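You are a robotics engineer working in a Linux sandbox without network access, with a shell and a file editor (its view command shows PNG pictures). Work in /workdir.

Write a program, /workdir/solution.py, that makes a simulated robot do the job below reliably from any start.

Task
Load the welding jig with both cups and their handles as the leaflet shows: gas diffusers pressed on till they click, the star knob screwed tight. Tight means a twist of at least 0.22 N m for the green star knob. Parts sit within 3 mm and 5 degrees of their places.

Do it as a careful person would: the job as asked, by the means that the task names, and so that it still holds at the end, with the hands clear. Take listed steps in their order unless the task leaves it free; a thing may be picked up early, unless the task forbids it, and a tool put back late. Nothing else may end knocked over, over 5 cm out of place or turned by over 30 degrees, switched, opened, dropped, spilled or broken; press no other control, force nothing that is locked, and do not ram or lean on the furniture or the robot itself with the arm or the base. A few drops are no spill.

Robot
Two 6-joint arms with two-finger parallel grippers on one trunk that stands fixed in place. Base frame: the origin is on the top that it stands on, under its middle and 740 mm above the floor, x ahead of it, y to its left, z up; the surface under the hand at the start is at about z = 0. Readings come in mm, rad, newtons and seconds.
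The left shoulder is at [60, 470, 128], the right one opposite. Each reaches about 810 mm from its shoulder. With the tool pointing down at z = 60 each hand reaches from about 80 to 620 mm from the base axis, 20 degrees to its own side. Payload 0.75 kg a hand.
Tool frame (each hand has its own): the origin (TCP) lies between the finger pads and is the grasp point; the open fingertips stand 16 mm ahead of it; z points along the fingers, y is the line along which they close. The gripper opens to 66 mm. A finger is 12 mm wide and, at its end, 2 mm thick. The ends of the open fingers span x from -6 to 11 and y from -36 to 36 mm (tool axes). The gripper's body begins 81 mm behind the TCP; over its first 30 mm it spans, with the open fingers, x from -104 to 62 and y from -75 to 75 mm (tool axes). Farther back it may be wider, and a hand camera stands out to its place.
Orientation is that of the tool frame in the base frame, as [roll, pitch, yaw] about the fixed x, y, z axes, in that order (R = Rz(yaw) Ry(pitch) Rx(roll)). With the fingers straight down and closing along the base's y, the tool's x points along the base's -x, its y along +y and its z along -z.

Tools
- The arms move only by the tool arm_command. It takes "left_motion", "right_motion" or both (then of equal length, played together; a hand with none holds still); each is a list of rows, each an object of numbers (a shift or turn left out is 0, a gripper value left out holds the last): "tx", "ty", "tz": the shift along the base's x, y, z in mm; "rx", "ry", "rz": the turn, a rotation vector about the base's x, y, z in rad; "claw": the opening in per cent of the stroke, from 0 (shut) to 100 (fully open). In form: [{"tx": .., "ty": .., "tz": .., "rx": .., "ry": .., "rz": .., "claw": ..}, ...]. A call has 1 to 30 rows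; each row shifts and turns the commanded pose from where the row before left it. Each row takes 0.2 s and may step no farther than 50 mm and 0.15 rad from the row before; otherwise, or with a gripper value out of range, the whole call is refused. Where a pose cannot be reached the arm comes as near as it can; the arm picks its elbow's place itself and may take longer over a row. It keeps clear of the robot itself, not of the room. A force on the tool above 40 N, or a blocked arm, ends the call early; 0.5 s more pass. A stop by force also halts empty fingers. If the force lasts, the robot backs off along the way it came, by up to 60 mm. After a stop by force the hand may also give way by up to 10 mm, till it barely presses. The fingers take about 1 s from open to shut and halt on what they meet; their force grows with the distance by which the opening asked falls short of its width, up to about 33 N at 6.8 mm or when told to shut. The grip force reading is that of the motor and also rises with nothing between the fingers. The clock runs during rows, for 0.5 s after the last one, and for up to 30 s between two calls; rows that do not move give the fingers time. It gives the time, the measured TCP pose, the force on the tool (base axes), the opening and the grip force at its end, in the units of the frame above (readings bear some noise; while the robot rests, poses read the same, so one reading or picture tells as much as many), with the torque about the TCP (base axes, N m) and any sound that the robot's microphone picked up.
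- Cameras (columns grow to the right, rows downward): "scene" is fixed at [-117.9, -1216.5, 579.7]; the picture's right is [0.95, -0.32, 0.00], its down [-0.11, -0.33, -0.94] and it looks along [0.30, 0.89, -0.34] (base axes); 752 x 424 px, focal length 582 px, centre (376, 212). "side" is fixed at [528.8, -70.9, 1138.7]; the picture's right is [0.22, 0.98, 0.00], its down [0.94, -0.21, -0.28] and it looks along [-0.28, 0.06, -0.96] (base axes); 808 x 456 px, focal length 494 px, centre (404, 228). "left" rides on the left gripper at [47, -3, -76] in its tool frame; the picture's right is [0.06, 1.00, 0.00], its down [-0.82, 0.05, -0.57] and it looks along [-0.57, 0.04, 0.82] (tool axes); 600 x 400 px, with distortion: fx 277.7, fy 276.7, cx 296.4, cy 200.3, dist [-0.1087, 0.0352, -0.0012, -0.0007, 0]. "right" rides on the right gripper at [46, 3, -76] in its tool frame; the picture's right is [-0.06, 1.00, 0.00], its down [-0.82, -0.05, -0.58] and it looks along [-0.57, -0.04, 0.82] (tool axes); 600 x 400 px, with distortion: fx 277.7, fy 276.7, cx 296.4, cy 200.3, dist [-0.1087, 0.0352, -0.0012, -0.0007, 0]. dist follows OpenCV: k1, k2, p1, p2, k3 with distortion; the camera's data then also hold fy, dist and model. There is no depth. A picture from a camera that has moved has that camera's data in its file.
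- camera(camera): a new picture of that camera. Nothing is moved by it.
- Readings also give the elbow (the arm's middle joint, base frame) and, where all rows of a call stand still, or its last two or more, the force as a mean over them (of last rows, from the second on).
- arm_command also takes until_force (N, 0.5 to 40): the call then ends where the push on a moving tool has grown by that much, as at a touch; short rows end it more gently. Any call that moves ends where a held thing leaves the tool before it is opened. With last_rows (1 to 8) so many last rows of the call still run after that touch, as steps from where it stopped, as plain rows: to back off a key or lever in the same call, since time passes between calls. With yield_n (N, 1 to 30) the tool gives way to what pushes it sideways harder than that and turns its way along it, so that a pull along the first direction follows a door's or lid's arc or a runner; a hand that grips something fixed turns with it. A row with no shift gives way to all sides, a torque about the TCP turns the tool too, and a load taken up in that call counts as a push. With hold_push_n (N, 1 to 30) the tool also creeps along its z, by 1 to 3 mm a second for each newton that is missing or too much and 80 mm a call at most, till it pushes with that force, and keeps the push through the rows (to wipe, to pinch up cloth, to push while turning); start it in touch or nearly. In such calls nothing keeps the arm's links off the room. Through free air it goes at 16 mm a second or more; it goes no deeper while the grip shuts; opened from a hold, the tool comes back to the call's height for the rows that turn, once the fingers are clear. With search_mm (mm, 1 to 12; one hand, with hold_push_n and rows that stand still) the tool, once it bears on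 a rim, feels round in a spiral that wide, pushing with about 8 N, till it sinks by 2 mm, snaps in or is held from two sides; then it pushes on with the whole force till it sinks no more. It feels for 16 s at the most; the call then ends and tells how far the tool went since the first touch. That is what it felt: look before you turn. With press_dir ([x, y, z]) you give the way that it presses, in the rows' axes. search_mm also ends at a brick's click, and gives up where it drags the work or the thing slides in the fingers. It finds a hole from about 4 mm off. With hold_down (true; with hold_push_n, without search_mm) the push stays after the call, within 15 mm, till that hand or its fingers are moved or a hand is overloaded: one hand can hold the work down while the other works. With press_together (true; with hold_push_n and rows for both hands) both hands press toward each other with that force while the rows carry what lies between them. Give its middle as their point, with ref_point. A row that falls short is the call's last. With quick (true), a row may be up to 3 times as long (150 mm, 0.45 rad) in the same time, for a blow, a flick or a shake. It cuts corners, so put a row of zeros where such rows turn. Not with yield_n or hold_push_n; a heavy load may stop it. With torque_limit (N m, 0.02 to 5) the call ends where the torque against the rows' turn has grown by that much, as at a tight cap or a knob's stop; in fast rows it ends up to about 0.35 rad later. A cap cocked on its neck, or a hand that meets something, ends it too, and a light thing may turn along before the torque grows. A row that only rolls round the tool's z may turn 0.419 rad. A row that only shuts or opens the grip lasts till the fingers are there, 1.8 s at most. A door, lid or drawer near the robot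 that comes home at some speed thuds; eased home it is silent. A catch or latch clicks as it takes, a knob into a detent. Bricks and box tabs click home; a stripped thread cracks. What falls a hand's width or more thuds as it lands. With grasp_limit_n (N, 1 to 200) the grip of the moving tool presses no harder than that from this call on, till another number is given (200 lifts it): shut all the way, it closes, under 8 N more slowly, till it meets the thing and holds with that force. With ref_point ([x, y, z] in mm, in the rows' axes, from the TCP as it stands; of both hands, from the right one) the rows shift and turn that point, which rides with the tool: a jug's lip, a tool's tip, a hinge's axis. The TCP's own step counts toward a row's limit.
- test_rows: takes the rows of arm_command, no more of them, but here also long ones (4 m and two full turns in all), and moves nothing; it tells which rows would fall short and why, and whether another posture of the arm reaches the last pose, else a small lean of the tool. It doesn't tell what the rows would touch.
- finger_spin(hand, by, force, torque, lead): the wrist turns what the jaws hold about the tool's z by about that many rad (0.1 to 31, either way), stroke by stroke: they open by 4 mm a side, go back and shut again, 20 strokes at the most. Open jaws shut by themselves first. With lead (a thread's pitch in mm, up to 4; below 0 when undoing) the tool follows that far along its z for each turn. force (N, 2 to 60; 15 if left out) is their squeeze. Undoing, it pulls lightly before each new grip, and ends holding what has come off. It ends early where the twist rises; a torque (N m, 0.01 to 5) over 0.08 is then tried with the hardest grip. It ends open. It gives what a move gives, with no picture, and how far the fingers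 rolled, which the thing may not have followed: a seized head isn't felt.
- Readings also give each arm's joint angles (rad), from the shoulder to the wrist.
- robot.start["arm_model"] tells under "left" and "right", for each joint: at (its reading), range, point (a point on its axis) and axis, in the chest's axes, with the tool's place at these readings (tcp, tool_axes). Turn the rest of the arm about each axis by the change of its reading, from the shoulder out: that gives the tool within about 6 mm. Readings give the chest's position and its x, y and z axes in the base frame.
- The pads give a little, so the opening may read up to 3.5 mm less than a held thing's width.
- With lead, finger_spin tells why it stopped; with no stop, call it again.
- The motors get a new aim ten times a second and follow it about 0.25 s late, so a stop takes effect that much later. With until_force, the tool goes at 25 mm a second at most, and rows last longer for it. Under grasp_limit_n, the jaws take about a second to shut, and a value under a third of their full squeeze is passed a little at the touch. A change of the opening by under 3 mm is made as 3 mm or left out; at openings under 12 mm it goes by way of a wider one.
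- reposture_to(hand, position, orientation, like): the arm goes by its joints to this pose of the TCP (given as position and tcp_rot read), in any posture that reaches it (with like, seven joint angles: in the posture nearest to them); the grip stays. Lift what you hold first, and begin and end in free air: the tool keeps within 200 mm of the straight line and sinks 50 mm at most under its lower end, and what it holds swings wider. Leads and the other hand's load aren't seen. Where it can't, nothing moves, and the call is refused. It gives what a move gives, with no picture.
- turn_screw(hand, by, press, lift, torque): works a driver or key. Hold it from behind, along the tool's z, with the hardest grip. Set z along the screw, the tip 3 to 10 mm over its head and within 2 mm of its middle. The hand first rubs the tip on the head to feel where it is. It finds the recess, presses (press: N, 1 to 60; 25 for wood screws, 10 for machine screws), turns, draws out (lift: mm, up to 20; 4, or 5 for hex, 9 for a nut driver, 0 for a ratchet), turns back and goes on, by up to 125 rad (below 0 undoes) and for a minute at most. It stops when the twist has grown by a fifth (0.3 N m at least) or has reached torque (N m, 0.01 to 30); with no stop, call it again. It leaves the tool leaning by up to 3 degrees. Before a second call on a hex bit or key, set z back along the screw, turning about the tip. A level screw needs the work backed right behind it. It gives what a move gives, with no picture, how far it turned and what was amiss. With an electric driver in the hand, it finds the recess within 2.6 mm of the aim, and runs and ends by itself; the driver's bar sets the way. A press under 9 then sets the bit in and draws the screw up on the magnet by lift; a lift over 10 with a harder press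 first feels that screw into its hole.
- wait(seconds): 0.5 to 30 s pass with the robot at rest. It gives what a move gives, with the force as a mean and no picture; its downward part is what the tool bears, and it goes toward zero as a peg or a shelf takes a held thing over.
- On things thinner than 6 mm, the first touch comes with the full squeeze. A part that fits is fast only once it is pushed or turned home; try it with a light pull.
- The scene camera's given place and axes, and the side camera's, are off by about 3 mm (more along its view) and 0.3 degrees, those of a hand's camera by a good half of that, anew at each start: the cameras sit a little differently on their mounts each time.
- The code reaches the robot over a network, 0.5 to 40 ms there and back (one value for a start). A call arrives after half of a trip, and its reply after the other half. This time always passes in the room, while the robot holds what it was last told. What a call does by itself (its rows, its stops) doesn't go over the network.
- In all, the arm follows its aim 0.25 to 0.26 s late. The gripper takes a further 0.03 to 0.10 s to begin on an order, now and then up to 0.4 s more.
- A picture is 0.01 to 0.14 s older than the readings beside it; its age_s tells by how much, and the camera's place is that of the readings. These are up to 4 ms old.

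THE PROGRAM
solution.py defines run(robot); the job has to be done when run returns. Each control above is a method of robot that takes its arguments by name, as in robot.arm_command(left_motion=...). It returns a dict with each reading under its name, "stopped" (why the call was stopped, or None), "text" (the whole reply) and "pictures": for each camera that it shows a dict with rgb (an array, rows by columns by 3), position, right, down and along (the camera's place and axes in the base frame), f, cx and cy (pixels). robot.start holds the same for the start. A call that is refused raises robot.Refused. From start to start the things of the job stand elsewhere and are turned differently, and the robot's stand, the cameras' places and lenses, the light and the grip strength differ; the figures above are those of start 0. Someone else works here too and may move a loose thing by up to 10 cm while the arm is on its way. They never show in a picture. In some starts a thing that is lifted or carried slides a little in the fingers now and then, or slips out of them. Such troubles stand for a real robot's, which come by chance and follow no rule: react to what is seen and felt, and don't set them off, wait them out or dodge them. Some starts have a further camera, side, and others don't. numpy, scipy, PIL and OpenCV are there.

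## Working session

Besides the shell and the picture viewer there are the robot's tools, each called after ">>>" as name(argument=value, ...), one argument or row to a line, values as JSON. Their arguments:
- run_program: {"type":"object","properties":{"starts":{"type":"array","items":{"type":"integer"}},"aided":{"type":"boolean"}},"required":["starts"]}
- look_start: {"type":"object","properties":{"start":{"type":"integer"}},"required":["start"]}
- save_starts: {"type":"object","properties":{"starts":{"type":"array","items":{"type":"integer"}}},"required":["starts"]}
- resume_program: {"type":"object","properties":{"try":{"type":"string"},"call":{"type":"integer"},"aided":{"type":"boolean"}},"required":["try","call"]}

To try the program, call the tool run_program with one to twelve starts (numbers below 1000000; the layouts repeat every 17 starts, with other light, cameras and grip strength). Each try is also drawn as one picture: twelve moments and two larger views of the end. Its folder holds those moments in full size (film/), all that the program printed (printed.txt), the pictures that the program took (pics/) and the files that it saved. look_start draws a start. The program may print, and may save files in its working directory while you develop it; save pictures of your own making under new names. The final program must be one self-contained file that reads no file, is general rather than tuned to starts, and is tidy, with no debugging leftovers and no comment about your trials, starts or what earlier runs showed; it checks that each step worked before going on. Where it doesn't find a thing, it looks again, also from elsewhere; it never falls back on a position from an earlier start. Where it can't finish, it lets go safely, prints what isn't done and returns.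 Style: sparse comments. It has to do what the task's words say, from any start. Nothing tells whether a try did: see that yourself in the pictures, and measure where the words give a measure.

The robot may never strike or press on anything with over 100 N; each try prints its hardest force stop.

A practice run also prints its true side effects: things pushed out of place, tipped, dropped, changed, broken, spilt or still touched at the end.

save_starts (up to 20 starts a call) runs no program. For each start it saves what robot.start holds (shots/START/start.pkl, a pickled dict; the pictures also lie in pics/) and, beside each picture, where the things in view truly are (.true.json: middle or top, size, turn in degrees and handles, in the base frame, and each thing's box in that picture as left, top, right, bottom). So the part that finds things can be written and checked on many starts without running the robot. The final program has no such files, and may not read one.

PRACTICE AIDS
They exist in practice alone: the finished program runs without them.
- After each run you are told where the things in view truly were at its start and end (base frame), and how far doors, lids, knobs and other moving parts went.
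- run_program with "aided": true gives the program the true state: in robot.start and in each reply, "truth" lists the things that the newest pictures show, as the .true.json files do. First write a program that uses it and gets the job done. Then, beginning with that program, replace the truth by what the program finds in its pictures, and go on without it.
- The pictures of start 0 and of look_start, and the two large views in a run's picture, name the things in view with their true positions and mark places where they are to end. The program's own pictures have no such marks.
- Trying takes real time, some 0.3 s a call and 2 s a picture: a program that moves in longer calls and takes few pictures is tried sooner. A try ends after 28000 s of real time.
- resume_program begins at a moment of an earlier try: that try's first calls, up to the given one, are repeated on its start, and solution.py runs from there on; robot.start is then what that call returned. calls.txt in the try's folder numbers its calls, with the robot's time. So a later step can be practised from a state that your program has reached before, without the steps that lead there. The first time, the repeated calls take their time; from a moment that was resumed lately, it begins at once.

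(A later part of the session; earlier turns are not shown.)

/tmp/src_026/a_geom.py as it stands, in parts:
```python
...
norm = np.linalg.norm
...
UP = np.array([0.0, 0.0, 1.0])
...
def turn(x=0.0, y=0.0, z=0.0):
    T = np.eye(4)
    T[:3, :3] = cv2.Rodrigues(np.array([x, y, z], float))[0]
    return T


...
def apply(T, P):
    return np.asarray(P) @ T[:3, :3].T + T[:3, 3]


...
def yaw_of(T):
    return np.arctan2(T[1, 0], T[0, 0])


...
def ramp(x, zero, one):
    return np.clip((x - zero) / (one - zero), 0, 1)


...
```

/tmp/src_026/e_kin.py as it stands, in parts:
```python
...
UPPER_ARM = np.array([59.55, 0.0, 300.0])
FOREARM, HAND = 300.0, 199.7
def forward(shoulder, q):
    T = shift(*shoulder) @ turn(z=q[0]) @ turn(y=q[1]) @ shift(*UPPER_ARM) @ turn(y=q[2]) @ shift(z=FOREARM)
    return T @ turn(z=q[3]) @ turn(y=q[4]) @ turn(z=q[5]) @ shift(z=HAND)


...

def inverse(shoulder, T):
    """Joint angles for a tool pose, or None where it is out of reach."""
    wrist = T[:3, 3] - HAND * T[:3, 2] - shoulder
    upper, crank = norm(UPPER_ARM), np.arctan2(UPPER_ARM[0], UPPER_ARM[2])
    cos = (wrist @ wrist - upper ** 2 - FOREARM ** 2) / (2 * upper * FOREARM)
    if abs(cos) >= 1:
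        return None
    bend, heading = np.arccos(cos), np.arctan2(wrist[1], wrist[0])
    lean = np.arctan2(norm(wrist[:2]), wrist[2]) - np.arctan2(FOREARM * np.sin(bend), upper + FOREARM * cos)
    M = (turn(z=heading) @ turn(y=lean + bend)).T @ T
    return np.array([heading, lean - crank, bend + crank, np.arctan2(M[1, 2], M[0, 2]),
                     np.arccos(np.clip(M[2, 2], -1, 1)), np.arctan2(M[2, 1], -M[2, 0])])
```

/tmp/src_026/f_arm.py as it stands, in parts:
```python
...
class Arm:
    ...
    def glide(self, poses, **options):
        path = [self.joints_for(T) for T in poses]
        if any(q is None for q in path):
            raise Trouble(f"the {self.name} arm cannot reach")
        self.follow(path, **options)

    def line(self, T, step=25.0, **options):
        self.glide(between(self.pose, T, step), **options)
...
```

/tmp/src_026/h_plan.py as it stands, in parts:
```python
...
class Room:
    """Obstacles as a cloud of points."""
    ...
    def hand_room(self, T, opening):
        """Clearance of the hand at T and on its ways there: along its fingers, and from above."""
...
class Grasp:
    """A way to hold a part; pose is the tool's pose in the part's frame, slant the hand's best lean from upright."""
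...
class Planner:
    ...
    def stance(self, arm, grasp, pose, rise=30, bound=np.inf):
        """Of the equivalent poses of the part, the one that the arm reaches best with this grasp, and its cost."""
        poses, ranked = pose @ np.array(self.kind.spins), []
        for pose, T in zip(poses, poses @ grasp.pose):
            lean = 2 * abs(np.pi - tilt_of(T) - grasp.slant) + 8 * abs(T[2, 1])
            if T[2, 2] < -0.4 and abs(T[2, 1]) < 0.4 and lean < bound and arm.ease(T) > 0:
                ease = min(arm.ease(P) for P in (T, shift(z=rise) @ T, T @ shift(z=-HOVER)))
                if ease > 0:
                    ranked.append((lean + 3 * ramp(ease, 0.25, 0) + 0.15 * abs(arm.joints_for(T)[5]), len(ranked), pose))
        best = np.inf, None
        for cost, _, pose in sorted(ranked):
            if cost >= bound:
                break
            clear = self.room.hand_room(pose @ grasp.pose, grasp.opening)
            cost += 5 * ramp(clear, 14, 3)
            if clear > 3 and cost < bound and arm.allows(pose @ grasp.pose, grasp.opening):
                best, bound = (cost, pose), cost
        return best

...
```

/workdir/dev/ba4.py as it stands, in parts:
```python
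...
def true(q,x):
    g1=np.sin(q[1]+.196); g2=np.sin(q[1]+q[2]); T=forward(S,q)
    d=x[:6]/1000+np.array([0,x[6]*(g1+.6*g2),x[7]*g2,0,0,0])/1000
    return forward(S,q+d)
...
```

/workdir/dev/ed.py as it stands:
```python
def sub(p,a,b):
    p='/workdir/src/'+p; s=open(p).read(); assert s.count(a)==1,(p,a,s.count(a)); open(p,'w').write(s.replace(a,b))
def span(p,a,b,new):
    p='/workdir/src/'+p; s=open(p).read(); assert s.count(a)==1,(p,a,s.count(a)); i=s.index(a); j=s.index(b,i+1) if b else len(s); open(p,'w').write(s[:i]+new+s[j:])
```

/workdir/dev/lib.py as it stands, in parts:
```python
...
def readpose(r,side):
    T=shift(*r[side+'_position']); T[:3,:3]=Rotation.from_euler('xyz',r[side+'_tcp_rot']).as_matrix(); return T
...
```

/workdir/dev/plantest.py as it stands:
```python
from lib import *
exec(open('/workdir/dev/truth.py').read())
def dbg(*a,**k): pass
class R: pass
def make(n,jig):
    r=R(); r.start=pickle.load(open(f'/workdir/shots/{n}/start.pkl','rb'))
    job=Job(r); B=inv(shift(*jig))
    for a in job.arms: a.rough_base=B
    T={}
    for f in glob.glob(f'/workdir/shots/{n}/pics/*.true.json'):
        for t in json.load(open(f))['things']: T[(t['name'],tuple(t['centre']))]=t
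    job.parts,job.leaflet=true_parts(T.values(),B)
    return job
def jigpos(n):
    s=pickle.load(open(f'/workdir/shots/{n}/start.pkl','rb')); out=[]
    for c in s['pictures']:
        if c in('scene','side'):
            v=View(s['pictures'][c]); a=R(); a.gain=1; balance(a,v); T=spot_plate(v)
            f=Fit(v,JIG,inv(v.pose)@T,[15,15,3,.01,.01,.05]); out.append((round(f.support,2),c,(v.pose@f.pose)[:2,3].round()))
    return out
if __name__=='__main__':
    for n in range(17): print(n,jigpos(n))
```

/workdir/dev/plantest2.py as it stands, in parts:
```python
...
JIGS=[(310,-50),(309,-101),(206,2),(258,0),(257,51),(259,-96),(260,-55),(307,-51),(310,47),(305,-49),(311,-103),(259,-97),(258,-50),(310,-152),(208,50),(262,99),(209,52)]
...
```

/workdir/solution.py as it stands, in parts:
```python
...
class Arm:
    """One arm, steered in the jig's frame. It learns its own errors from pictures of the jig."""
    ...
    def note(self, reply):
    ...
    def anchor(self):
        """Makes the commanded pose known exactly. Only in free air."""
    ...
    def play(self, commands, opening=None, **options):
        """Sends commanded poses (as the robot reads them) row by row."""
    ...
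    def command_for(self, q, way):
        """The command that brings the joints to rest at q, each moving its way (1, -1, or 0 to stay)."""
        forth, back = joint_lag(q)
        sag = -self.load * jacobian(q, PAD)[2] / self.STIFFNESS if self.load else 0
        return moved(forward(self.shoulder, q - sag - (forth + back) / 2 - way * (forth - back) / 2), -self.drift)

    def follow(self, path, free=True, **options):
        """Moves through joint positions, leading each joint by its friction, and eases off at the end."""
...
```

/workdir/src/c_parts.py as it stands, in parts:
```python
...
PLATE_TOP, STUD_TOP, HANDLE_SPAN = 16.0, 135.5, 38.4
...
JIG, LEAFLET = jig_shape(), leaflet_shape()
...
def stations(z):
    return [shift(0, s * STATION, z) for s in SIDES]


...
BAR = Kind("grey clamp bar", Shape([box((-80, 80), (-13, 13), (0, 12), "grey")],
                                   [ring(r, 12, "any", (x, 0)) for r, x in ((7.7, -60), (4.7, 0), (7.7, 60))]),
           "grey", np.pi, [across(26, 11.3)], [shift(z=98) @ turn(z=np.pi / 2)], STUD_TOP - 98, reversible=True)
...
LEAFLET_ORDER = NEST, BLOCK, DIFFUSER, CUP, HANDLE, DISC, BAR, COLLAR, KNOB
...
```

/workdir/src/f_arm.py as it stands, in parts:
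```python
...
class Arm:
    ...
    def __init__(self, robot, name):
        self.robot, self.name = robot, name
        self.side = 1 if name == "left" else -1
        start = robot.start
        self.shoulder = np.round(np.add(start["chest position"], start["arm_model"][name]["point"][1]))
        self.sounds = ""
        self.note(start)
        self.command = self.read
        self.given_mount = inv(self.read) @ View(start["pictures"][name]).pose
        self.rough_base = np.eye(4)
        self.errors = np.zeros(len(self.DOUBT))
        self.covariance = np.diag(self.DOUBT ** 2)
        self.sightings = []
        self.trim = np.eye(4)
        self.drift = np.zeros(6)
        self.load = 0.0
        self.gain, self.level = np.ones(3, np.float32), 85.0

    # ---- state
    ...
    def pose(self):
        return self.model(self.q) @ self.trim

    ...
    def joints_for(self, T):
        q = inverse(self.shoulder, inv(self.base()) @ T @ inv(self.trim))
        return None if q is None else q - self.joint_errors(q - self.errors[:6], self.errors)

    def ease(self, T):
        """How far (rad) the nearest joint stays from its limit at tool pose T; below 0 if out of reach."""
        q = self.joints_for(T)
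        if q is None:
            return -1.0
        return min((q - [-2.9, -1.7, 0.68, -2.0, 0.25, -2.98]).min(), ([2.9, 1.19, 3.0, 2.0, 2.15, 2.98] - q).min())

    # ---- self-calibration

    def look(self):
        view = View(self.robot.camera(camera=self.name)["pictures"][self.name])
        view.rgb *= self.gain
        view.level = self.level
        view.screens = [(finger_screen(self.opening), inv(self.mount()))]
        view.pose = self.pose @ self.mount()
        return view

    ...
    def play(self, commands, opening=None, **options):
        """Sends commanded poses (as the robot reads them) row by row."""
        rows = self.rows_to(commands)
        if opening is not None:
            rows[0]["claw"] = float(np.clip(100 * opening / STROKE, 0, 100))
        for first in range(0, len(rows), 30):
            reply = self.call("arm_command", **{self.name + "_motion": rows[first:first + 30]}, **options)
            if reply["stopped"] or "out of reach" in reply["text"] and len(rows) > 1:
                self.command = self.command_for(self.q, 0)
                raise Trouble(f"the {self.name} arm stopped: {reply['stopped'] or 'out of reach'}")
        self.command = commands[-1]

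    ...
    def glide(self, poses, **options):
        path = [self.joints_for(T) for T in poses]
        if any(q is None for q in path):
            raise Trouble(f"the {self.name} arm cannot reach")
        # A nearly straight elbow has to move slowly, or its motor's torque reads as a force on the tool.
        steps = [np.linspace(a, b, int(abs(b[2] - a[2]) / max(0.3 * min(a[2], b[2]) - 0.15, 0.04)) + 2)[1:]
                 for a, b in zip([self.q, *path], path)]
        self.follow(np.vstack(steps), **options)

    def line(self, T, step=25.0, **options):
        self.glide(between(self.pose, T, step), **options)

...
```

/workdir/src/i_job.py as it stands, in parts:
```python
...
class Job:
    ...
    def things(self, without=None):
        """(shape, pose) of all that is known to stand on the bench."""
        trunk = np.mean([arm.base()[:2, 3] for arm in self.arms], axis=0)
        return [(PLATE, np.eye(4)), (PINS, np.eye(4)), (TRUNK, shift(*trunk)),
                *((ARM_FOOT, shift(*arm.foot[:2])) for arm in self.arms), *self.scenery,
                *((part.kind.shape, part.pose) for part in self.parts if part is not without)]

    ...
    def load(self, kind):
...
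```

```bash
cd /workdir/dev && cat > moment.py <<'E'
from show import *
import glob
def moment(q,mass=0):
    S=np.zeros(3); q=np.array(q); q=q*[0,1,1,1,1,1]
    elbow=306*np.sin(q[1]+0.196); wrist=elbow+300*np.sin(q[1]+q[2]); tcp=forward(S,q)[0,3]
    return (0.8*227*np.sin(q[1]+0.09)+1.115*(elbow+(wrist-elbow)*0.493)+1.01*(wrist+(tcp-wrist)*0.47)+mass*tcp)/1000
if __name__=='__main__':
  F={}; out=[]
  for r in sorted(glob.glob('/workdir/runs/0*')):
    if int(r.split('/')[-1][:3])<18: continue
    try: L=pickle.load(open(r+'/log.pkl','rb')); N=pickle.load(open(r+'/notes.pkl','rb'))
    except Exception: continue
    last=None
    for i,(n,kw,d) in enumerate(L):
        if 'left_position' not in d: continue
        if n=='arm_command' and 'stack' in d:
            s='left' if 'left_motion' in kw else 'right'; S=np.array([60,470*(1 if s=='left' else -1),128.])
            mv=[a[0] for j,t,a,_ in N if t=='move' and j<i][-1:]
            held=d[s+'_gripper_force']>15
            q0,q1=inverse(S,readpose(last,s)),inverse(S,readpose(d,s))
            if q0 is not None and q1 is not None:
                if held and 'travel' in d['stack'] and not d['stopped']: F.setdefault(mv[0],[]).append(d[s+'_ft_force'][2])
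                if not held and 'travel' in d['stack'] and 'pick' in d['stack']: F.setdefault('none',[]).append(d[s+'_ft_force'][2])
                if 'travel' in d['stack']:
                    out.append((mv[0] if held else 'none',round(moment(q0),3),round(moment(q1),3),round(norm((np.array(last[s+'_position'])-S)[:2])),r[-11:],i,s,bool(d['stopped'])))
        last=d
  for k,v in F.items(): print(k,len(v),round(np.mean(v),2),round(np.std(v),2))
  for k in F:
    o=sorted([x for x in out if x[0]==k],key=lambda x:-x[1]); seen=set(); c=0
    for x in o:
        if (x[4],x[6],x[7]) in seen: continue
        seen.add((x[4],x[6],x[7])); print(x); c+=1
        if c>=(32 if 'bar' in k else 3): break
E
python3 moment.py; cat ../src/c_parts.py | sed -n 1,182p
```

```text
none 1030 -0.82 1.24
copper nest 90 -3.34 0.99
blue handle block 127 -1.34 0.87
gas diffuser 82 -1.5 1.0
steel cup 117 -1.65 0.83
cup handle 137 -0.69 1.35
red pressure disc 53 -2.04 1.74
grey clamp bar 19 -4.55 1.45
brass collar 22 -1.7 1.41
green star knob 33 -1.03 1.49
('none', np.float64(1.207), np.float64(0.396), 589, '019_start36', 247, 'left', False)
('none', np.float64(1.195), np.float64(1.19), 583, '027_start43', 427, 'right', False)
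('none', np.float64(1.19), np.float64(0.211), 590, '020_start37', 86, 'right', False)
('copper nest', np.float64(1.257), np.float64(0.644), 668, '022_start23', 132, 'right', False)
('copper nest', np.float64(1.254), np.float64(0.646), 667, '021_start40', 114, 'right', False)
('copper nest', np.float64(1.252), np.float64(1.25), 667, '022_start23', 117, 'right', True)
('blue handle block', np.float64(1.193), np.float64(0.758), 590, '027_start43', 161, 'left', False)
('blue handle block', np.float64(1.167), np.float64(0.664), 551, '018_start35', 136, 'right', False)
('blue handle block', np.float64(1.154), np.float64(0.816), 577, '018_start35', 123, 'left', False)
('gas diffuser', np.float64(1.104), np.float64(1.109), 504, '020_start39', 191, 'left', False)
('gas diffuser', np.float64(1.098), np.float64(1.107), 503, '019_start39', 185, 'left', False)
('gas diffuser', np.float64(1.098), np.float64(1.109), 502, '021_start39', 239, 'left', False)
('steel cup', np.float64(1.175), np.float64(0.539), 620, '026_start47', 348, 'right', False)
('steel cup', np.float64(1.174), np.float64(0.542), 619, '027_start47', 374, 'right', False)
('steel cup', np.float64(1.173), np.float64(0.543), 618, '029_start47', 361, 'right', False)
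('cup handle', np.float64(1.155), np.float64(0.61), 598, '019_start34', 336, 'right', False)
('cup handle', np.float64(1.148), np.float64(1.149), 594, '030_start41', 426, 'right', False)
('cup handle', np.float64(1.146), np.float64(1.147), 593, '029_start41', 410, 'right', False)
('red pressure disc', np.float64(1.181), np.float64(1.043), 620, '026_start44', 416, 'left', False)
('red pressure disc', np.float64(1.167), np.float64(0.48), 616, '027_start47', 486, 'right', False)
('red pressure disc', np.float64(1.165), np.float64(0.487), 615, '030_start47', 522, 'right', False)
('grey clamp bar', np.float64(1.256), np.float64(1.25), 669, '030_start47', 604, 'right', True)
('grey clamp bar', np.float64(1.252), np.float64(1.257), 667, '026_start47', 499, 'right', True)
('grey clamp bar', np.float64(1.247), np.float64(1.25), 665, '027_start47', 512, 'right', True)
('grey clamp bar', np.float64(1.212), np.float64(1.206), 641, '030_start41', 690, 'left', True)
('grey clamp bar', np.float64(1.206), np.float64(1.184), 587, '027_start43', 422, 'right', True)
('grey clamp bar', np.float64(1.205), np.float64(0.893), 585, '027_start43', 435, 'right', False)
('grey clamp bar', np.float64(1.2), np.float64(1.194), 618, '030_start41', 662, 'right', True)
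('grey clamp bar', np.float64(1.182), np.float64(1.174), 623, '027_start51', 468, 'right', True)
('grey clamp bar', np.float64(1.181), np.float64(0.85), 622, '027_start51', 482, 'right', False)
('grey clamp bar', np.float64(1.18), np.float64(0.856), 622, '020_start34', 349, 'right', False)
('grey clamp bar', np.float64(1.18), np.float64(1.172), 622, '030_start51', 534, 'right', True)
('grey clamp bar', np.float64(1.148), np.float64(0.926), 546, '021_start40', 479, 'right', False)
('grey clamp bar', np.float64(1.144), np.float64(0.924), 543, '020_start38', 371, 'left', False)
('grey clamp bar', np.float64(1.127), np.float64(0.977), 540, '027_start42', 477, 'left', False)
('grey clamp bar', np.float64(1.124), np.float64(0.812), 543, '027_start45', 527, 'right', False)
('grey clamp bar', np.float64(1.121), np.float64(0.913), 556, '030_start43', 461, 'right', False)
('grey clamp bar', np.float64(1.12), np.float64(1.183), 592, '030_start47', 618, 'left', False)
('grey clamp bar', np.float64(1.109), np.float64(1.17), 592, '026_start47', 513, 'left', False)
('grey clamp bar', np.float64(1.109), np.float64(1.177), 592, '027_start47', 530, 'left', False)
('grey clamp bar', np.float64(1.099), np.float64(0.8), 525, '021_start39', 442, 'right', False)
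('grey clamp bar', np.float64(1.053), np.float64(0.798), 529, '026_start44', 441, 'right', False)
('grey clamp bar', np.float64(0.995), np.float64(0.922), 487, '026_start46', 542, 'right', False)
('grey clamp bar', np.float64(0.984), np.float64(0.858), 493, '027_start50', 460, 'left', False)
('grey clamp bar', np.float64(0.935), np.float64(0.86), 459, '026_start48', 474, 'left', False)
('grey clamp bar', np.float64(0.882), np.float64(1.074), 506, '027_start49', 486, 'right', False)
('grey clamp bar', np.float64(0.407), np.float64(1.03), 253, '020_start37', 342, 'left', False)
('grey clamp bar', np.float64(0.404), np.float64(0.988), 253, '021_start36', 794, 'right', False)
('brass collar', np.float64(1.203), np.float64(0.602), 629, '026_start47', 539, 'right', False)
('brass collar', np.float64(1.202), np.float64(0.61), 629, '030_start47', 639, 'right', False)
('brass collar', np.float64(1.199), np.float64(0.586), 628, '027_start47', 555, 'right', False)
('green star knob', np.float64(1.107), np.float64(1.107), 556, '/025_start3', 440, 'right', False)
('green star knob', np.float64(1.038), np.float64(0.946), 513, '030_start43', 510, 'right', False)
('green star knob', np.float64(1.036), np.float64(0.955), 512, '027_start43', 480, 'right', False)
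# The jig's frame is the world frame: origin on the bench under the stud, the nipples at +x.
PLATE_TOP, STUD_TOP, HANDLE_SPAN = 16.0, 135.5, 38.4
STATION, BLOCK_AT, HANDLE_AT, NIPPLE = 60.0, 105.3, 98.7, (43.0, 100.0)
SIDES = (1, -1)


def jig_shape():
    def pin(r, bottom, top, at, tone="any"):
        return lathe([(r, bottom), (r, top - 1.1), (r - 1.1, top)], tone, at)

    z = PLATE_TOP
    solids = [box((-65, 65), (-145, 145), (0, z)), lathe([(7, z), (7, z + 8)]), pin(3.95, z + 9, STUD_TOP, (0, 0))]
    for s in SIDES:
        at = NIPPLE[0], s * NIPPLE[1]
        solids += [lathe([(9.1, z), (9.1, z + 4)], "brass", at, 6), pin(4, z + 4, z + 17, at, "brass"),
                   pin(6, z, z + 9, (0, s * STATION)), *(pin(3, z, z + 8.5, (7 * a, s * 111.5)) for a in SIDES)]
    screws = [ring(4.7, z + 0.1, "dark", (52 * a, 132 * b)) for a in SIDES for b in SIDES]
    return Shape(solids, [border(64.7, 144.7, z - 0.3, "plate"), *screws])


def block_shape():
    wall = (13, 24), (6.7, 24), (6.7, 42), (9, 45), (13, 45)
    back = (15, 24), (7, 24), (7, 45), (15, 45)
    return Shape([box((-15, 15), (-13, 13), (0, 24), "blue"),
                  Solid([(x, y, z) for y in (-6.7, 6.7) for x, z in back], "blue"),
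                  *(Solid([(x, s * y, z) for x in (-15, 15) for y, z in wall], "blue") for s in SIDES)])


def handle_shape():
    """The handle as it lies on the bench: its back at +x, its legs at +y and -y."""
    bend = [(5.5 + 8.2 * np.sin(a), 11 + 8.2 * np.cos(a), np.sin(a), np.cos(a)) for a in np.linspace(0, np.pi / 2, 4)]
    path = [(-13.7, HANDLE_SPAN / 2, 0, 1)] + bend
    path += [(x, -y, nx, -ny) for x, y, nx, ny in path[::-1]]
    sections = [[(x - d * nx, y - d * ny, z) for d in (0, 2.4) for z in (-0.15, 12.15)] for x, y, nx, ny in path]
    return Shape(Solid(a + b, "grey") for a, b in zip(sections, sections[1:]))


def knob_shape():
    lobe = [(r, s * w, z) for r, w in ((15.5, 5), (20.9, 2.65)) for s in SIDES for z in (10, 24)]
    return Shape([lathe([(8, 0), (8, 10)]), lathe([(16.5, 10), (16.5, 24)], "green"),
                  *(Solid(apply(turn(z=k * 2 * np.pi / 7), lobe), "green") for k in range(7))], [ring(4.2, 24, "dark")])


def leaflet_shape():
    """Its frame lies at the middle of the lower edge; the sheet leans back toward +x."""
    sheet = Solid([(x + d, y, z) for x, z in ((0, 1), (134, 265)) for d in (0, 1.5) for y in (-210, 210)], "plate", 6)
    return Shape([sheet, Solid([(x, y, z) for x, z in ((8, 0), (193, 0), (120, 220)) for y in (-200, 200)])])


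TIP, PAD, CAMERA = np.array([[3.4, 0, 15.7], [3.4, 0, 7.7], [47, 0, -76]])
STROKE = 66.0


def finger_shape(opening, tone=None):
    """Both fingers in the tool frame, from sections of depth, half width, inner and outer face."""
    sections = (0, 5, 0, 2.2), (30, 12.3, 1.2, 10.8), (56, 22, 2.3, 21), (97, 30, 4, 24)
    return Shape(Solid([(TIP[0] + a * w, s * (opening / 2 + y), TIP[2] - depth)
                        for depth, w, *faces in sections[k:k + 2] for y in faces for a in SIDES], None if k else tone)
                 for s in SIDES for k in range(3))


def finger_screen(opening):
    """What the fingers hide from the hand camera, with their round roots."""
    roots = [box((-5, 28), (s * opening / 2, s * (opening / 2 + 25)), (-85, -49)) for s in SIDES]
    return Shape(finger_shape(opening).solids + roots)


GRIPPER_BODY = [box((-25, 30), (-76, 76), (-130, -81)), box((25, 62), (-18, 18), (-105, -66)),
                Solid([(x, y, z) for y in (-26, 26) for x, z in
                       ((-25, -100), (-60, -81), (-80, -81), (-104, -105), (-104, -140), (-25, -150))]),
                box((-35, 35), (-35, 35), (-235, -130))]


@functools.lru_cache(None)
def hand_shape(opening):
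    return Shape(finger_shape(opening).solids + GRIPPER_BODY)


JIG, LEAFLET = jig_shape(), leaflet_shape()
PLATE, PINS = Shape(JIG.solids[:1]), Shape(JIG.solids[1:])
TRUNK = Shape([lathe([(48, 0), (48, 60)]), lathe([(36, 60), (30, 105)]),
               Solid(np.vstack([circle(22, 105), circle(22, 600, (-110, 0))]))])
MUG = Shape([lathe([(52, 0), (52, 62)])])
ARM_FOOT = Shape([lathe([(105, 0), (105, 12)]), lathe([(72, 12), (72, 78)]), lathe([(48, 78), (48, 175)])])


class Kind:
    """A sort of part.

    period: the turn that maps it onto itself (0 if round).
    holds: where the pads can pinch it, as (point, closing direction, width); the first one serves to seat it.
    touch, rest: its heights over the seat when it first meets its guide and when it is let go.
    detour: (shift, height) to pass a neighbour's rim on the way down.
    falls: the tilts (degrees about x and y) in which it can come to lie when dropped.
    mouths: its dark openings, as (middle, normal, way from the middle to the brighter surface beside it).
    """

    def __init__(self, name, shape, tone, period, holds, seats, touch, rest=0.0, detour=(0, 0), reversible=False,
                 falls=(), mouths=()):
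        self.name, self.shape, self.tone, self.period, self.mouths = name, shape, tone, period, mouths
        self.holds, self.seats, self.touch, self.rest, self.detour = holds, seats, touch, rest, detour
        self.height = shape.corners[:, 2].max() + shape.corners[:, 2].min()
        self.radius = norm(shape.corners[:, :2], axis=1).max()
        self.stands = [turn(z=a) for a in np.arange(0, period or 0.1, min(0.27, 8 / self.radius))]
        self.falls = [turn(z=a) @ self.laid(tilt) for tilt in falls for a in np.arange(0, 6.28, np.pi / 12)]
        self.spins = [turn(z=a) for a in np.arange(0, 6.28, period or np.pi / 12)]
        if reversible:
            self.spins += [spin @ shift(z=self.height) @ turn(x=np.pi) for spin in self.spins]

    def laid(self, tilt):
        pose = turn(*np.radians(tilt)) @ shift(z=-self.height / 2)
        return shift(z=-apply(pose, self.shape.corners)[:, 2].min()) @ pose

    def tilt(self, pose):
        return min(tilt_of(pose), tilt_of(pose @ self.spins[-1]))

    def centre(self, pose):
        return apply(pose, UP * self.height / 2)

    def mirrors(self, pose):
        """A lying cup shows no edges to rely on, only its sheen."""
        return self is CUP and self.tilt(pose) > 1

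    def patches(self, pose, eye):
        """Corners (world frame) of the convex pieces that show in the part's tone."""
        if not self.mirrors(pose):
            own = [s.corners for s in self.shape.solids if s.tone == self.tone]
            return [apply(pose, P) for P in own or [e[:, :3] for e, _ in self.shape.marks]]
        foot, rim = (apply(pose, circle(r, z, count=36)) for r, z in ((24, 1), (25, 62)))
        normals, to_eye = (rim - rim.mean(0)) / 25, eye - (foot + rim) / 2
        to_eye /= norm(to_eye, axis=1)[:, None]
        facing = (normals * to_eye).sum(1)
        skyward = np.flatnonzero((facing > 0) & (2 * facing * normals[:, 2] - to_eye[:, 2] > -0.6))
        mouth = [rim] if (eye - rim[0]) @ pose[:3, 2] > 0 or not len(skyward) else []
        return mouth + [np.vstack([(ends[k] + ends[[k - 1, (k + 1) % 36]]) / 2 for ends in (foot, rim)]) for k in skyward]


class Part:
    def __init__(self, kind, pose, quality=1.0, distance=0.0):
        self.kind, self.pose, self.quality, self.distance = kind, pose, quality, distance
        self.seated = self.snapped = False
        self.in_hand = self.origin = None


def stations(z):
    return [shift(0, s * STATION, z) for s in SIDES]


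def outward(y, z):
    return [shift(0, s * y, z) @ turn(z=s * np.pi / 2) for s in SIDES]


def across(width, z, x=0.0, direction=np.pi / 2):
    return (x, 0, z), direction, width


NEST = Kind("copper nest", Shape([lathe([(29, 0), (29, 18)], "copper")]),
            "copper", 0, [across(58, 12)], stations(PLATE_TOP), 9)
BLOCK = Kind("blue handle block", block_shape(), "blue", 2 * np.pi, [across(26, 16, 4.5), across(30, 16, 0, 0)],
             outward(BLOCK_AT, PLATE_TOP), 8.5, detour=(3, 18), falls=[(0, 90), (0, -90), (90, 0), (-90, 0), (0, 180)],
             mouths=[*(((x, 0, 45), (0, 0, 1), (0, 11, 0)) for x in (-11, 0)), ((-15, 0, 33), (-1, 0, 0), (0, 10, 0))])
DIFFUSER = Kind("gas diffuser", Shape([lathe([(8.9, 0), (8.9, 25)], "brass"),
                                       lathe([(7.85, 25), (7.85, 50), (6.3, 53)], "brass")]),
                "brass", 0, [across(18, 12.5)], [shift(NIPPLE[0], s * NIPPLE[1], 21) for s in SIDES], 12,
                falls=[(0, 90), (0, 180)], mouths=[((0, 0, 0), (0, 0, -1), (0, 7, 0))])
CUP = Kind("steel cup", Shape([lathe([(25, 0), (25, 62)])], [ring(24.6, 62, "ridge")]),
           "grey", 0, [across(50, 42)], stations(26), 8, falls=[(0, 90)])
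HANDLE = Kind("cup handle", handle_shape(), "grey", 2 * np.pi, [across(2, 12.7, 12.5, 0), across(38, 11.3, 1)],
              [T @ turn(x=np.pi / 2) @ shift(z=-6) for T in outward(HANDLE_AT, 59.5)], 20.5, 12, (5, 47.5), True,
              falls=[(0, 90), (0, -90), (90, 0)])
DISC = Kind("red pressure disc", Shape([lathe([(21, 0), (23, 6)]), lathe([(25, 6), (25, 16)], "red"),
                                        lathe([(7, 16), (7, 30.5), (5.5, 32)], "red")]),
            "red", 0, [across(14, 27.5)], stations(82), 6, falls=[(0, 90), (0, 141)])
BAR = Kind("grey clamp bar", Shape([box((-80, 80), (-13, 13), (0, 12), "grey")],
                                   [ring(r, 12, "any", (x, 0)) for r, x in ((7.7, -60), (4.7, 0), (7.7, 60))]),
           "grey", np.pi, [across(26, 11.3)], [shift(z=98) @ turn(z=np.pi / 2)], STUD_TOP - 98, reversible=True)
COLLAR = Kind("brass collar", Shape([lathe([(11, 0), (11, 12)], "brass")], [ring(4.5, 12, "dark")]),
              "brass", 0, [across(22, 11.3)], [shift(z=110)], STUD_TOP - 110, reversible=True, falls=[(0, 90)])
KNOB = Kind("green star knob", knob_shape(), "green", 2 * np.pi / 7, [across(40, 20)], [shift(z=122)],
            STUD_TOP - 122, 7.3, falls=[(0, -40), (0, -90), (0, 180)])
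LEAFLET_ORDER = NEST, BLOCK, DIFFUSER, CUP, HANDLE, DISC, BAR, COLLAR, KNOB
SHOULDER, THREAD_PITCH, TIGHT = 26.5, 1.25, 0.42
```

```bash
cd /workdir && cat > dev/phantom.py <<'E'

def moment(q,mass=0):
    S=np.zeros(3); q=np.array(q); q=q*[0,1,1,1,1,1]
    elbow=306*np.sin(q[1]+0.196); wrist=elbow+300*np.sin(q[1]+q[2]); tcp=forward(S,q)[0,3]
    return (0.8*227*np.sin(q[1]+0.09)+1.115*(elbow+(wrist-elbow)*0.493)+1.01*(wrist+(tcp-wrist)*0.47)+mass*tcp)/1000
def run(robot):
    np.set_printoptions(precision=3,suppress=True,linewidth=200)
    arm=Arm.__new__(Arm); arm.robot=robot; arm.name='right'; arm.side=-1; arm.shoulder=np.array([60,-470,128.]); arm.sounds=''
    arm.drift=np.zeros(6); arm.load=0
    arm.note(robot.wait(seconds=0.5)); arm.command=arm.command_for(arm.q,0)
    def to(q,n=12):
        try: arm.follow(list(np.linspace(arm.q,q,n)[1:]))
        except Trouble as t: print('stop on way')
    to(arm.q+[0,-0.25,0,0,0.25,0],20); arm.anchor()
    for M in 1.25,1.3,1.34,1.37,1.39,1.41,1.43,1.45:
        for n in 1,3:
            q=arm.q.copy(); q[2]=1.0; q[3]=0; q[4]=0.9
            q[1]=min(np.arange(0.3,0.95,0.005),key=lambda a:abs(moment([q[0],a,*q[2:]],0.39)-M))
            if forward(arm.shoulder,q)[2,3]<35:
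                q[2]=0.85; q[1]=min(np.arange(0.3,0.95,0.005),key=lambda a:abs(moment([q[0],a,*q[2:]],0.39)-M))
            to(q); q0=arm.q.copy(); dq=np.array([0,-0.06,0,0,0,0]); t0=arm.reply['clock']
            try: arm.play([arm.command_for(q0+dq*k,np.sign(dq)) for k in range(1,n+1)]); s=''
            except Trouble: s='STOP'
            a=(arm.q-q0)[1]; t=arm.reply['clock']-t0; arm.note(robot.wait(seconds=0.5)); b=(arm.q-q0)[1]
            print(round(moment(q0,0.39),3),n,round(t,1),round(a,3),round(b,3),s)
def dbg(*a): pass
E
cat src/[a-f]_*.py dev/phantom.py > solution.py
```

```text
(no output)
```

>>> resume_program(
  try="030_start51",
  call=472,
  aided=true,
)

```text
start 51: the program ran to its end; ended at 762 s after 51 calls; force stops 3, the hardest at 40 N; side effects: cj bridge is still touched; picture: runs/033_start51/film.png
truly, at the start (base frame, mm): copper nest middle [162.0, 162.0, 9.0], turned 32.0 degrees; blue handle block middle [462.0, 143.0, 23.0], turned 159.0 degrees; small steel cup middle [285.0, 236.0, 31.0], turned 16.0 degrees; small cup handle middle [392.0, 301.0, 6.0], turned 47.0 degrees; red pressure disc middle [478.0, 313.0, 16.0], turned -73.0 degrees; copper nest middle [361.0, -269.0, 9.0], turned 174.0 degrees; blue handle block middle [357.0, -357.0, 23.0], turned -50.0 degrees; small steel cup middle [288.0, -368.0, 31.0], turned 104.0 degrees; small cup handle middle [462.0, -286.0, 6.0], turned -111.0 degrees; red pressure disc middle [497.0, -354.0, 16.0], turned 99.0 degrees; grey clamp bar middle [447.0, 11.0, 6.0], turned -135.0 degrees; brass collar middle [265.0, 147.0, 6.0], turned -109.0 degrees; gas diffuser middle [215.0, 385.0, 27.0], turned -49.0 degrees; gas diffuser middle [169.0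, -290.0, 27.0], turned -10.0 degrees; green star knob middle [439.0, -176.0, 12.0], turned 177.0 degrees; leaflet middle [653.0, -69.0, 133.0], turned -88.0 degrees
truly, at the end (base frame, mm): copper nest middle [310.0, 10.0, 25.0], turned 137.0 degrees; blue handle block middle [310.0, 55.0, 39.0], turned 89.0 degrees; small steel cup middle [310.0, 10.0, 57.0], turned -33.0 degrees; small cup handle middle [310.0, -148.0, 60.0], turned -92.0 degrees; red pressure disc middle [310.0, 10.0, 98.0], turned -118.0 degrees; copper nest middle [310.0, -110.0, 25.0], turned 99.0 degrees; blue handle block middle [310.0, -156.0, 39.0], turned -89.0 degrees; small steel cup middle [310.0, -109.0, 57.0], turned 168.0 degrees; small cup handle middle [310.0, 48.0, 60.0], turned 92.0 degrees; red pressure disc middle [311.0, -110.0, 98.0], turned 144.0 degrees; grey clamp bar middle [441.0, 74.0, 116.0], turned -137.0 degrees; brass collar middle [265.0, 147.0, 6.0], turned -109.0 degrees; gas diffuser middle [353.0, 50.0, 48.0], turned -19.0 degrees; gas diffuser middle [353.0, -150.0, 48.0], turned -92.0 degrees; green star knob middle [439.0, -176.0, 12.0], turned 177.0 degrees; leaflet middle [653.0, -69.0, 133.0], turned -88.0 degrees
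1.255 1 0.8 -0.048 -0.048 
1.25 3 1.2 -0.161 -0.161 
1.305 1 0.7 -0.042 -0.044 
1.303 3 1.4 -0.155 -0.157 
1.342 1 0.8 -0.048 -0.048 
1.342 3 1.2 -0.162 -0.162 
1.374 1 0.8 -0.048 -0.053 
1.373 3 1.2 -0.157 -0.159 
1.39 1 0.8 -0.021 -0.022 
1.39 3 1.4 -0.162 -0.164 
1.409 1 1.0 -0.051 -0.052 
1.41 3 1.3 -0.011 -0.011 STOP
1.43 1 0.7 -0.01 -0.01 
1.432 3 1.3 -0.004 -0.004 STOP
1.451 1 1.0 -0.003 -0.004 
1.452 3 1.4 -0.008 -0.008 STOP
```

```bash
cd /workdir/dev && cat plantest2.py ed.py; ls ../shots | tr '\n' ' '; python3 - <<'E'
import json,glob,numpy as np
for s in range(17):
    seen={}
    for f in glob.glob(f'/workdir/shots/{s}/pics/*.true.json')+glob.glob(f'/workdir/shots/{s}/*.true.json'):
        d=json.load(open(f)); d=d if isinstance(d,list) else d.get('things',d)
        for t in d:
            if 'bar' in t['name'] or 'nest' in t['name'] or 'jig' in t['name']:
                p=t.get('middle') or t.get('top'); seen[(t['name'],round(p[0]),round(p[1]))]=round(min(np.hypot(p[0]-60,p[1]-y) for y in (470,-470)))
    print(s,[(k[0].split()[-1],k[1],k[2],v) for k,v in sorted(seen.items())])
E
```

```text
from plantest import *
JIGS=[(310,-50),(309,-101),(206,2),(258,0),(257,51),(259,-96),(260,-55),(307,-51),(310,47),(305,-49),(311,-103),(259,-97),(258,-50),(310,-152),(208,50),(262,99),(209,52)]
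def fake_allows(s,T,o):
    return norm((T@shift(z=-120))[:2,3]-s.foot[:2])+norm(T[:2,3]-s.foot[:2])>300
if __name__=='__main__':
  Arm.allows=fake_allows
  for n in map(int,sys.argv[1:]):
    job=make(n,JIGS[n]); job.scenery=[(LEAFLET,job.leaflet)] if job.leaflet is not None else []; t=time.time(); out=[]
    for kind in LEAFLET_ORDER:
        o=kind.name.split()[-1][:2]+':'
        for k in range(5):
            if not job.open_seats(kind): break
            try: m=job.next_move(kind)
            except Trouble: m=NO_MOVE
            if m.cost==np.inf: o+=' XXX' if not job.missing(kind) else ' ?'; break
            o+=' %s%.1f'%(m.arm.name[0],m.cost)+('' if (m.seat is not None) else '>(%d,%d)'%tuple(m.target[:2,3]))
            m.part.pose=shift(z=-kind.rest*(m.seat is not None))@m.target; m.part.seated=(m.seat is not None)
        out.append(o)
    a=job.nearest_arm(np.zeros(2))
    print('%2d'%n,' '.join(out),'%.2f'%max(a.ease(shift(z=188)@s@DOWN) for s in KNOB.spins),'%.0fs'%(time.time()-t))
def sub(p,a,b):
    p='/workdir/src/'+p; s=open(p).read(); assert s.count(a)==1,(p,a,s.count(a)); open(p,'w').write(s.replace(a,b))
def span(p,a,b,new):
    p='/workdir/src/'+p; s=open(p).read(); assert s.count(a)==1,(p,a,s.count(a)); i=s.index(a); j=s.index(b,i+1) if b else len(s); open(p,'w').write(s[:i]+new+s[j:])
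0 1 10 11 12 13 14 15 16 2 3 4 5 6 7 8 9 Traceback (most recent call last):
  File "<stdin>", line 8, in <module>
  File "<stdin>", line 8, in <genexpr>
TypeError: 'NoneType' object is not subscriptable
```

```bash
cd /workdir/dev && export OMP_NUM_THREADS=1 && python3 - <<'E'
from ed import *
sub('e_kin.py','def inverse(shoulder, T):','''def shoulder_moment(q, mass):
    """Mass times reach (kg m) of the arm and its load. From about 1.4 on, the shoulder cannot lift them."""
    elbow = apply(turn(y=q[1]), UPPER_ARM)[0]
    wrist = elbow + FOREARM * np.sin(q[1] + q[2])
    return (1.12 * elbow + 1.08 * wrist + (0.48 + mass) * forward(UP, [0, *q[1:]])[0, 3]) / 1000


def inverse(shoulder, T):''')
span('f_arm.py','        # A nearly straight elbow has to move slowly','    def line(self','''        self.follow(path, **options)

''')
sub('f_arm.py','''        self.load = 0.0
''','''        self.load = 0.0
        self.easy_moment = 1.26
''')
sub('f_arm.py','''                self.command = self.command_for(self.q, 0)
                raise Trouble''','''                self.command = self.command_for(self.q, 0)
                self.easy_moment -= 0.04 * ("force" in str(reply["stopped"]) and shoulder_moment(self.q, 0) > 1)
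                raise Trouble''')
sub('f_arm.py','''    # ---- self-calibration
''','''    def effort(self, T, mass):
        """A cost for holding a mass at tool pose T."""
        q = self.joints_for(T)
        return (max(shoulder_moment(q, mass) - self.easy_moment, 0) / 0.04) ** 2 + 0.15 * abs(q[5])

    # ---- self-calibration
''')
sub('h_plan.py','ranked.append((lean + 3 * ramp(ease, 0.25, 0) + 0.15 * abs(arm.joints_for(T)[5]), len(ranked), pose))',
 'ranked.append((lean + 3 * ramp(ease, 0.25, 0) + arm.effort(T, self.kind.mass), len(ranked), pose))')
sub('c_parts.py','''                 falls=(), mouths=()):
        self.name, self.shape, self.tone, self.period, self.mouths = name, shape, tone, period, mouths
''','''                 falls=(), mouths=(), mass=0.1):
        self.name, self.shape, self.tone, self.period, self.mouths, self.mass = name, shape, tone, period, mouths, mass
''')
sub('c_parts.py','stations(PLATE_TOP), 9)','stations(PLATE_TOP), 9, mass=0.28)')
sub('c_parts.py','STUD_TOP - 98, reversible=True)','STUD_TOP - 98, reversible=True,\n           mass=0.39)')
E
cd ..; dev/build.sh; cd dev; cat plantest.py | head -40; (python3 plantest2.py 0 1 2 3 4 5 6 7 8 > /tmp/p1 2>&1 & python3 plantest2.py 9 10 11 12 13 14 15 16 > /tmp/p2 2>&1; wait; cat /tmp/p1 /tmp/p2)
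```

```text
from lib import *
exec(open('/workdir/dev/truth.py').read())
def dbg(*a,**k): pass
class R: pass
def make(n,jig):
    r=R(); r.start=pickle.load(open(f'/workdir/shots/{n}/start.pkl','rb'))
    job=Job(r); B=inv(shift(*jig))
    for a in job.arms: a.rough_base=B
    T={}
    for f in glob.glob(f'/workdir/shots/{n}/pics/*.true.json'):
        for t in json.load(open(f))['things']: T[(t['name'],tuple(t['centre']))]=t
    job.parts,job.leaflet=true_parts(T.values(),B)
    return job
def jigpos(n):
    s=pickle.load(open(f'/workdir/shots/{n}/start.pkl','rb')); out=[]
    for c in s['pictures']:
        if c in('scene','side'):
            v=View(s['pictures'][c]); a=R(); a.gain=1; balance(a,v); T=spot_plate(v)
            f=Fit(v,JIG,inv(v.pose)@T,[15,15,3,.01,.01,.05]); out.append((round(f.support,2),c,(v.pose@f.pose)[:2,3].round()))
    return out
if __name__=='__main__':
    for n in range(17): print(n,jigpos(n))
 0 ne: r0.9 l1.0 bl: l1.9 r4.2 di: r1.6 l1.7 cu: r0.1 l0.5 ha: r2.1 l5.3>(-194,140) r2.0 di: r0.0 l0.7 ba: r18.5 co: l1.7 kn: r0.8 0.35 14s
 1 ne: r0.9 r1.1 bl: r0.4 l3.2 di: r1.6 l3.6 cu: r0.1 l1.1 ha: r2.1 l3.5 di: r0.0 l1.4 ba: r0.1 co: l2.6 kn: r0.1 0.61 10s
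 2 ne: r1.0 l1.0 bl: l4.0 l9.5>(-122,-72) r1.9 di: r1.7 l1.8 cu: l0.1 r0.1 ha: r3.1 l4.2 di: r0.0 l0.0 ba: r0.1 co: r4.2 kn: r0.8 0.34 18s
 3 ne: l1.0 r3.8 bl: r0.7 l0.7 di: r1.7 l1.9 cu: r0.1 l0.1 ha: l2.1 r4.1 di: r0.0 l0.0 ba: l0.9 co: l0.9 kn: r0.7 0.18 12s
 4 ne: l1.0 r1.0 bl: r0.5 r4.3>(-157,39) l0.6 di: l1.7 r1.8 cu: r0.1 l0.1 ha: l2.6 r5.6 di: l0.0 r0.2 ba: l1.6 co: l0.2 kn: r1.7 0.52 15s
 5 ne: r0.9 l1.0 bl: r0.1 r0.7 di: r1.6 l1.9 cu: r0.1 l0.8 ha: l2.2 r3.6 di: r0.0 r0.7 ba: r0.9 co: l2.5 kn: l2.3 0.65 13s
 6 ne: r1.0 l1.0 bl: r0.5 l0.7 di: r1.7 l1.8 cu: l0.1 r0.1 ha: r2.1 l5.1 di: r0.0 l0.4 ba: r1.5 co: l1.7 kn: r0.1 0.54 10s
 7 ne: r0.9 l1.0 bl: l0.4 r2.6 di: r1.7 l1.8 cu: l0.4 r0.8 ha: r3.1 l5.4>(-191,141) r2.0 di: r0.0 l0.7 ba: r16.1 co: l1.8 kn: r0.7 0.37 15s
 8 ne: l0.9 r1.0 bl: l0.5 r3.0 di: r1.7 l1.7 cu: l0.1 r0.2 ha: l2.8 r5.4>(-194,-137) l2.0 di: l0.0 r0.7 ba: l1.3 co: l0.2 kn: r1.5 0.33 11s
 9 ne: l1.0 r1.1 bl: r0.5 l5.9 di: r1.6 l1.7 cu: r0.1 l0.8 ha: r2.2 l2.7 di: r0.0 l0.7 ba: r3.0 co: l1.8 kn: r0.7 0.37 12s
10 ne: r0.9 l1.7 bl: r0.6 r4.2 di: r1.6 l3.6 cu: r0.4 r0.8 ha: r2.1 l5.4>(-195,193) r2.0 di: r0.0 l1.5 ba: r1.7 co: r0.2 kn: r0.1 0.61 13s
11 ne: r1.0 l1.0 bl: r0.5 l2.1 di: r1.6 l2.0 cu: l0.8 r0.8 ha: r3.4 l3.6 di: l0.7 r0.8 ba: r0.8 co: l2.5 kn: r0.0 0.65 14s
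12 ne: r0.9 l1.0 bl: r0.6 l0.8 di: r1.7 l2.7 cu: l0.1 r0.8 ha: r3.4 l5.5>(130,330) l2.2 di: r0.0 l0.9 ba: r0.1 co: r0.2 kn: r0.0 0.51 12s
13 ne: r0.9 l3.0 bl: r0.6 l2.7 di: r1.6 l6.1 cu: r0.4 r2.1 ha: l3.8 r5.4>(78,-238) r2.1 di: r0.0 r1.4 ba: l15.1>(-146,272) r3.9 co: r2.4 kn: r0.1 0.67 16s
14 ne: l1.0 r1.0 bl: l0.6 r5.7 di: r1.7 l1.7 cu: r0.0 l0.1 ha: l3.4 r4.6 di: l0.0 r0.0 ba: l0.2 co: l0.3 kn: r1.5 0.61 12s
15 ne: l1.0 r1.0 bl: r0.8 l1.2 di: l1.7 r2.4 cu: l0.1 r0.8 ha: r2.2 l5.3>(126,220) l2.1 di: l0.0 r0.7 ba: r3.4 co: l0.3 kn: r2.3 0.65 18s
16 ne: l1.0 r1.0 bl: l0.5 r1.5 di: r1.7 l1.7 cu: r0.0 l0.1 ha: l2.1 r4.7 di: r0.0 l0.0 ba: l0.1 co: l0.2 kn: r1.7 0.61 15s
```

```bash
cd /workdir/dev && export OMP_NUM_THREADS=1 && cat > barplan.py <<'E'
from plantest2 import *
Arm.allows=fake_allows
for n in map(int,sys.argv[1:]):
    job=make(n,JIGS[n]); job.scenery=[(LEAFLET,job.leaflet)]
    for kind in LEAFLET_ORDER[:6]:
        for p,s in zip([p for p in job.parts if p.kind is kind],kind.seats): p.pose=s; p.seated=True
    bar=next(p for p in job.parts if p.kind is BAR); room=Room(job.things(bar)); print(n,bar.pose[:2,3],np.degrees(yaw_of(bar.pose)))
    for arm in job.arms:
        for flip in 0,np.pi:
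            o=[]
            for lean in range(-80,81,10):
                g=Grasp(BAR.holds[0],np.radians(lean),flip); T=bar.pose@g.pose; q=arm.joints_for(T)
                if q is None: continue
                o.append('   %d: M%.2f e%.2f room%.0f q%s'%(lean,shoulder_moment(q,.39),arm.ease(T),room.hand_room(T,g.opening),q.round(2)))
            print(arm.name,round(flip)); print('\n'.join(o))
E
python3 barplan.py 0 7 13
```

```text
0 [137.  61.] -135.0
left 0
   10: M1.50 e-0.36 room20 q[-0.8   1.17  0.32 -0.17  1.65 -1.6 ]
   20: M1.50 e-0.31 room17 q[-0.75  1.16  0.37 -0.35  1.62 -1.55]
   30: M1.50 e-0.32 room6 q[-0.69  1.19  0.36 -0.52  1.64 -1.5 ]
   40: M1.50 e-0.42 room-7 q[-0.64  1.28  0.26 -0.7   1.69 -1.48]
left 3
   -40: M1.50 e-0.39 room13 q[-0.65  1.25  0.29 -0.7   1.67  1.66]
   -30: M1.50 e-0.32 room20 q[-0.7   1.19  0.36 -0.52  1.63  1.63]
   -20: M1.50 e-0.31 room20 q[-0.76  1.16  0.37 -0.35  1.62  1.58]
   -10: M1.50 e-0.37 room20 q[-0.82  1.17  0.31 -0.18  1.66  1.52]
right 0
   -80: M1.26 e-0.93 room0 q[ 0.95  0.77  1.79 -2.93  0.83  3.02]
   -70: M1.26 e-0.86 room0 q[ 0.94  0.7   1.77 -2.86  0.56  2.96]
   -60: M1.27 e-0.67 room0 q[ 0.94  0.65  1.71 -2.67  0.29  2.76]
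   -50: M1.29 e-0.13 room-5 q[ 0.93  0.64  1.6  -1.27  0.12  1.37]
   -40: M1.32 e0.09 room-5 q[ 0.92  0.66  1.46 -0.26  0.34  0.35]
   -30: M1.37 e0.39 room2 q[ 0.91  0.72  1.27 -0.11  0.64  0.2 ]
   -20: M1.42 e0.34 room13 q[ 0.91  0.83  1.02 -0.05  0.95  0.14]
   -10: M1.49 e-0.05 room20 q[ 0.9   1.01  0.63 -0.02  1.33  0.12]
right 3
   10: M1.47 e-0.04 room20 q[ 0.9   0.96  0.73 -0.02  1.28 -3.02]
   20: M1.41 e-0.01 room11 q[ 0.91  0.8   1.07 -0.05  0.92 -2.99]
   30: M1.35 e0.04 room-7 q[ 0.92  0.71  1.3  -0.11  0.61 -2.94]
   40: M1.31 e0.07 room-14 q[ 0.92  0.65  1.49 -0.29  0.32 -2.76]
   50: M1.28 e-0.14 room-3 q[ 0.93  0.64  1.62 -1.47  0.11 -1.58]
   60: M1.26 e-0.69 room0 q[ 0.94  0.66  1.72 -2.69  0.31 -0.35]
   70: M1.26 e-0.87 room0 q[ 0.94  0.71  1.78 -2.87  0.58 -0.18]
   80: M1.26 e-0.93 room0 q[ 0.95  0.79  1.79 -2.93  0.84 -0.11]Traceback (most recent call last):
  File "/workdir/dev/barplan.py", line 7, in <module>
    bar=next(p for p in job.parts if p.kind is BAR); room=Room(job.things(bar)); print(n,bar.pose[:2,3],np.degrees(yaw_of(bar.pose)))
                                                          ~~~~^^^^^^^^^^^^^^^^^
  File "/workdir/src/h_plan.py", line 10, in __init__
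    self.points = np.vstack([apply(T, shape.skin(4.0 if np.ptp(shape.corners) < 300 else 10.0))
                             ~~~~~^^^^^^^^^^^^^^^^^^^^^^^^^^^^^^^^^^^^^^^^^^^^^^^^^^^^^^^^^^^^^
  File "/workdir/src/a_geom.py", line 72, in apply
    return np.asarray(P) @ T[:3, :3].T + T[:3, 3]
                           ~^^^^^^^^
TypeError: 'NoneType' object is not subscriptable
```

```bash
cd /workdir && cat > dev/phantom.py <<'E'

def run(robot):
    np.set_printoptions(precision=3,suppress=True,linewidth=200)
    arm=Arm.__new__(Arm); arm.robot=robot; arm.name='right'; arm.side=-1; arm.shoulder=np.array([60,-470,128.]); arm.sounds=''
    arm.drift=np.zeros(6); arm.load=0; arm.easy_moment=1.26
    arm.note(robot.wait(seconds=0.5)); arm.command=arm.command_for(arm.q,0); home=arm.q.copy()
    for step in 0.02,0.012,0.035:
        q0=arm.q.copy(); t0=arm.reply['clock']
        try: arm.follow([q0-[0,a,0,0,0,0] for a in np.arange(step,0.42,step)],free=False); s=''
        except Trouble as t: s=str(t)[:80]
        print(step,shoulder_moment(q0,.39),shoulder_moment(arm.q,.39),arm.q-q0,arm.reply['clock']-t0,arm.read[:3,3],s)
        arm.follow(list(np.linspace(arm.q,home,25)[1:]),free=False)
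def dbg(*a): pass
E
cat src/[a-f]_*.py dev/phantom.py > solution.py
```

```text
(no output)
```

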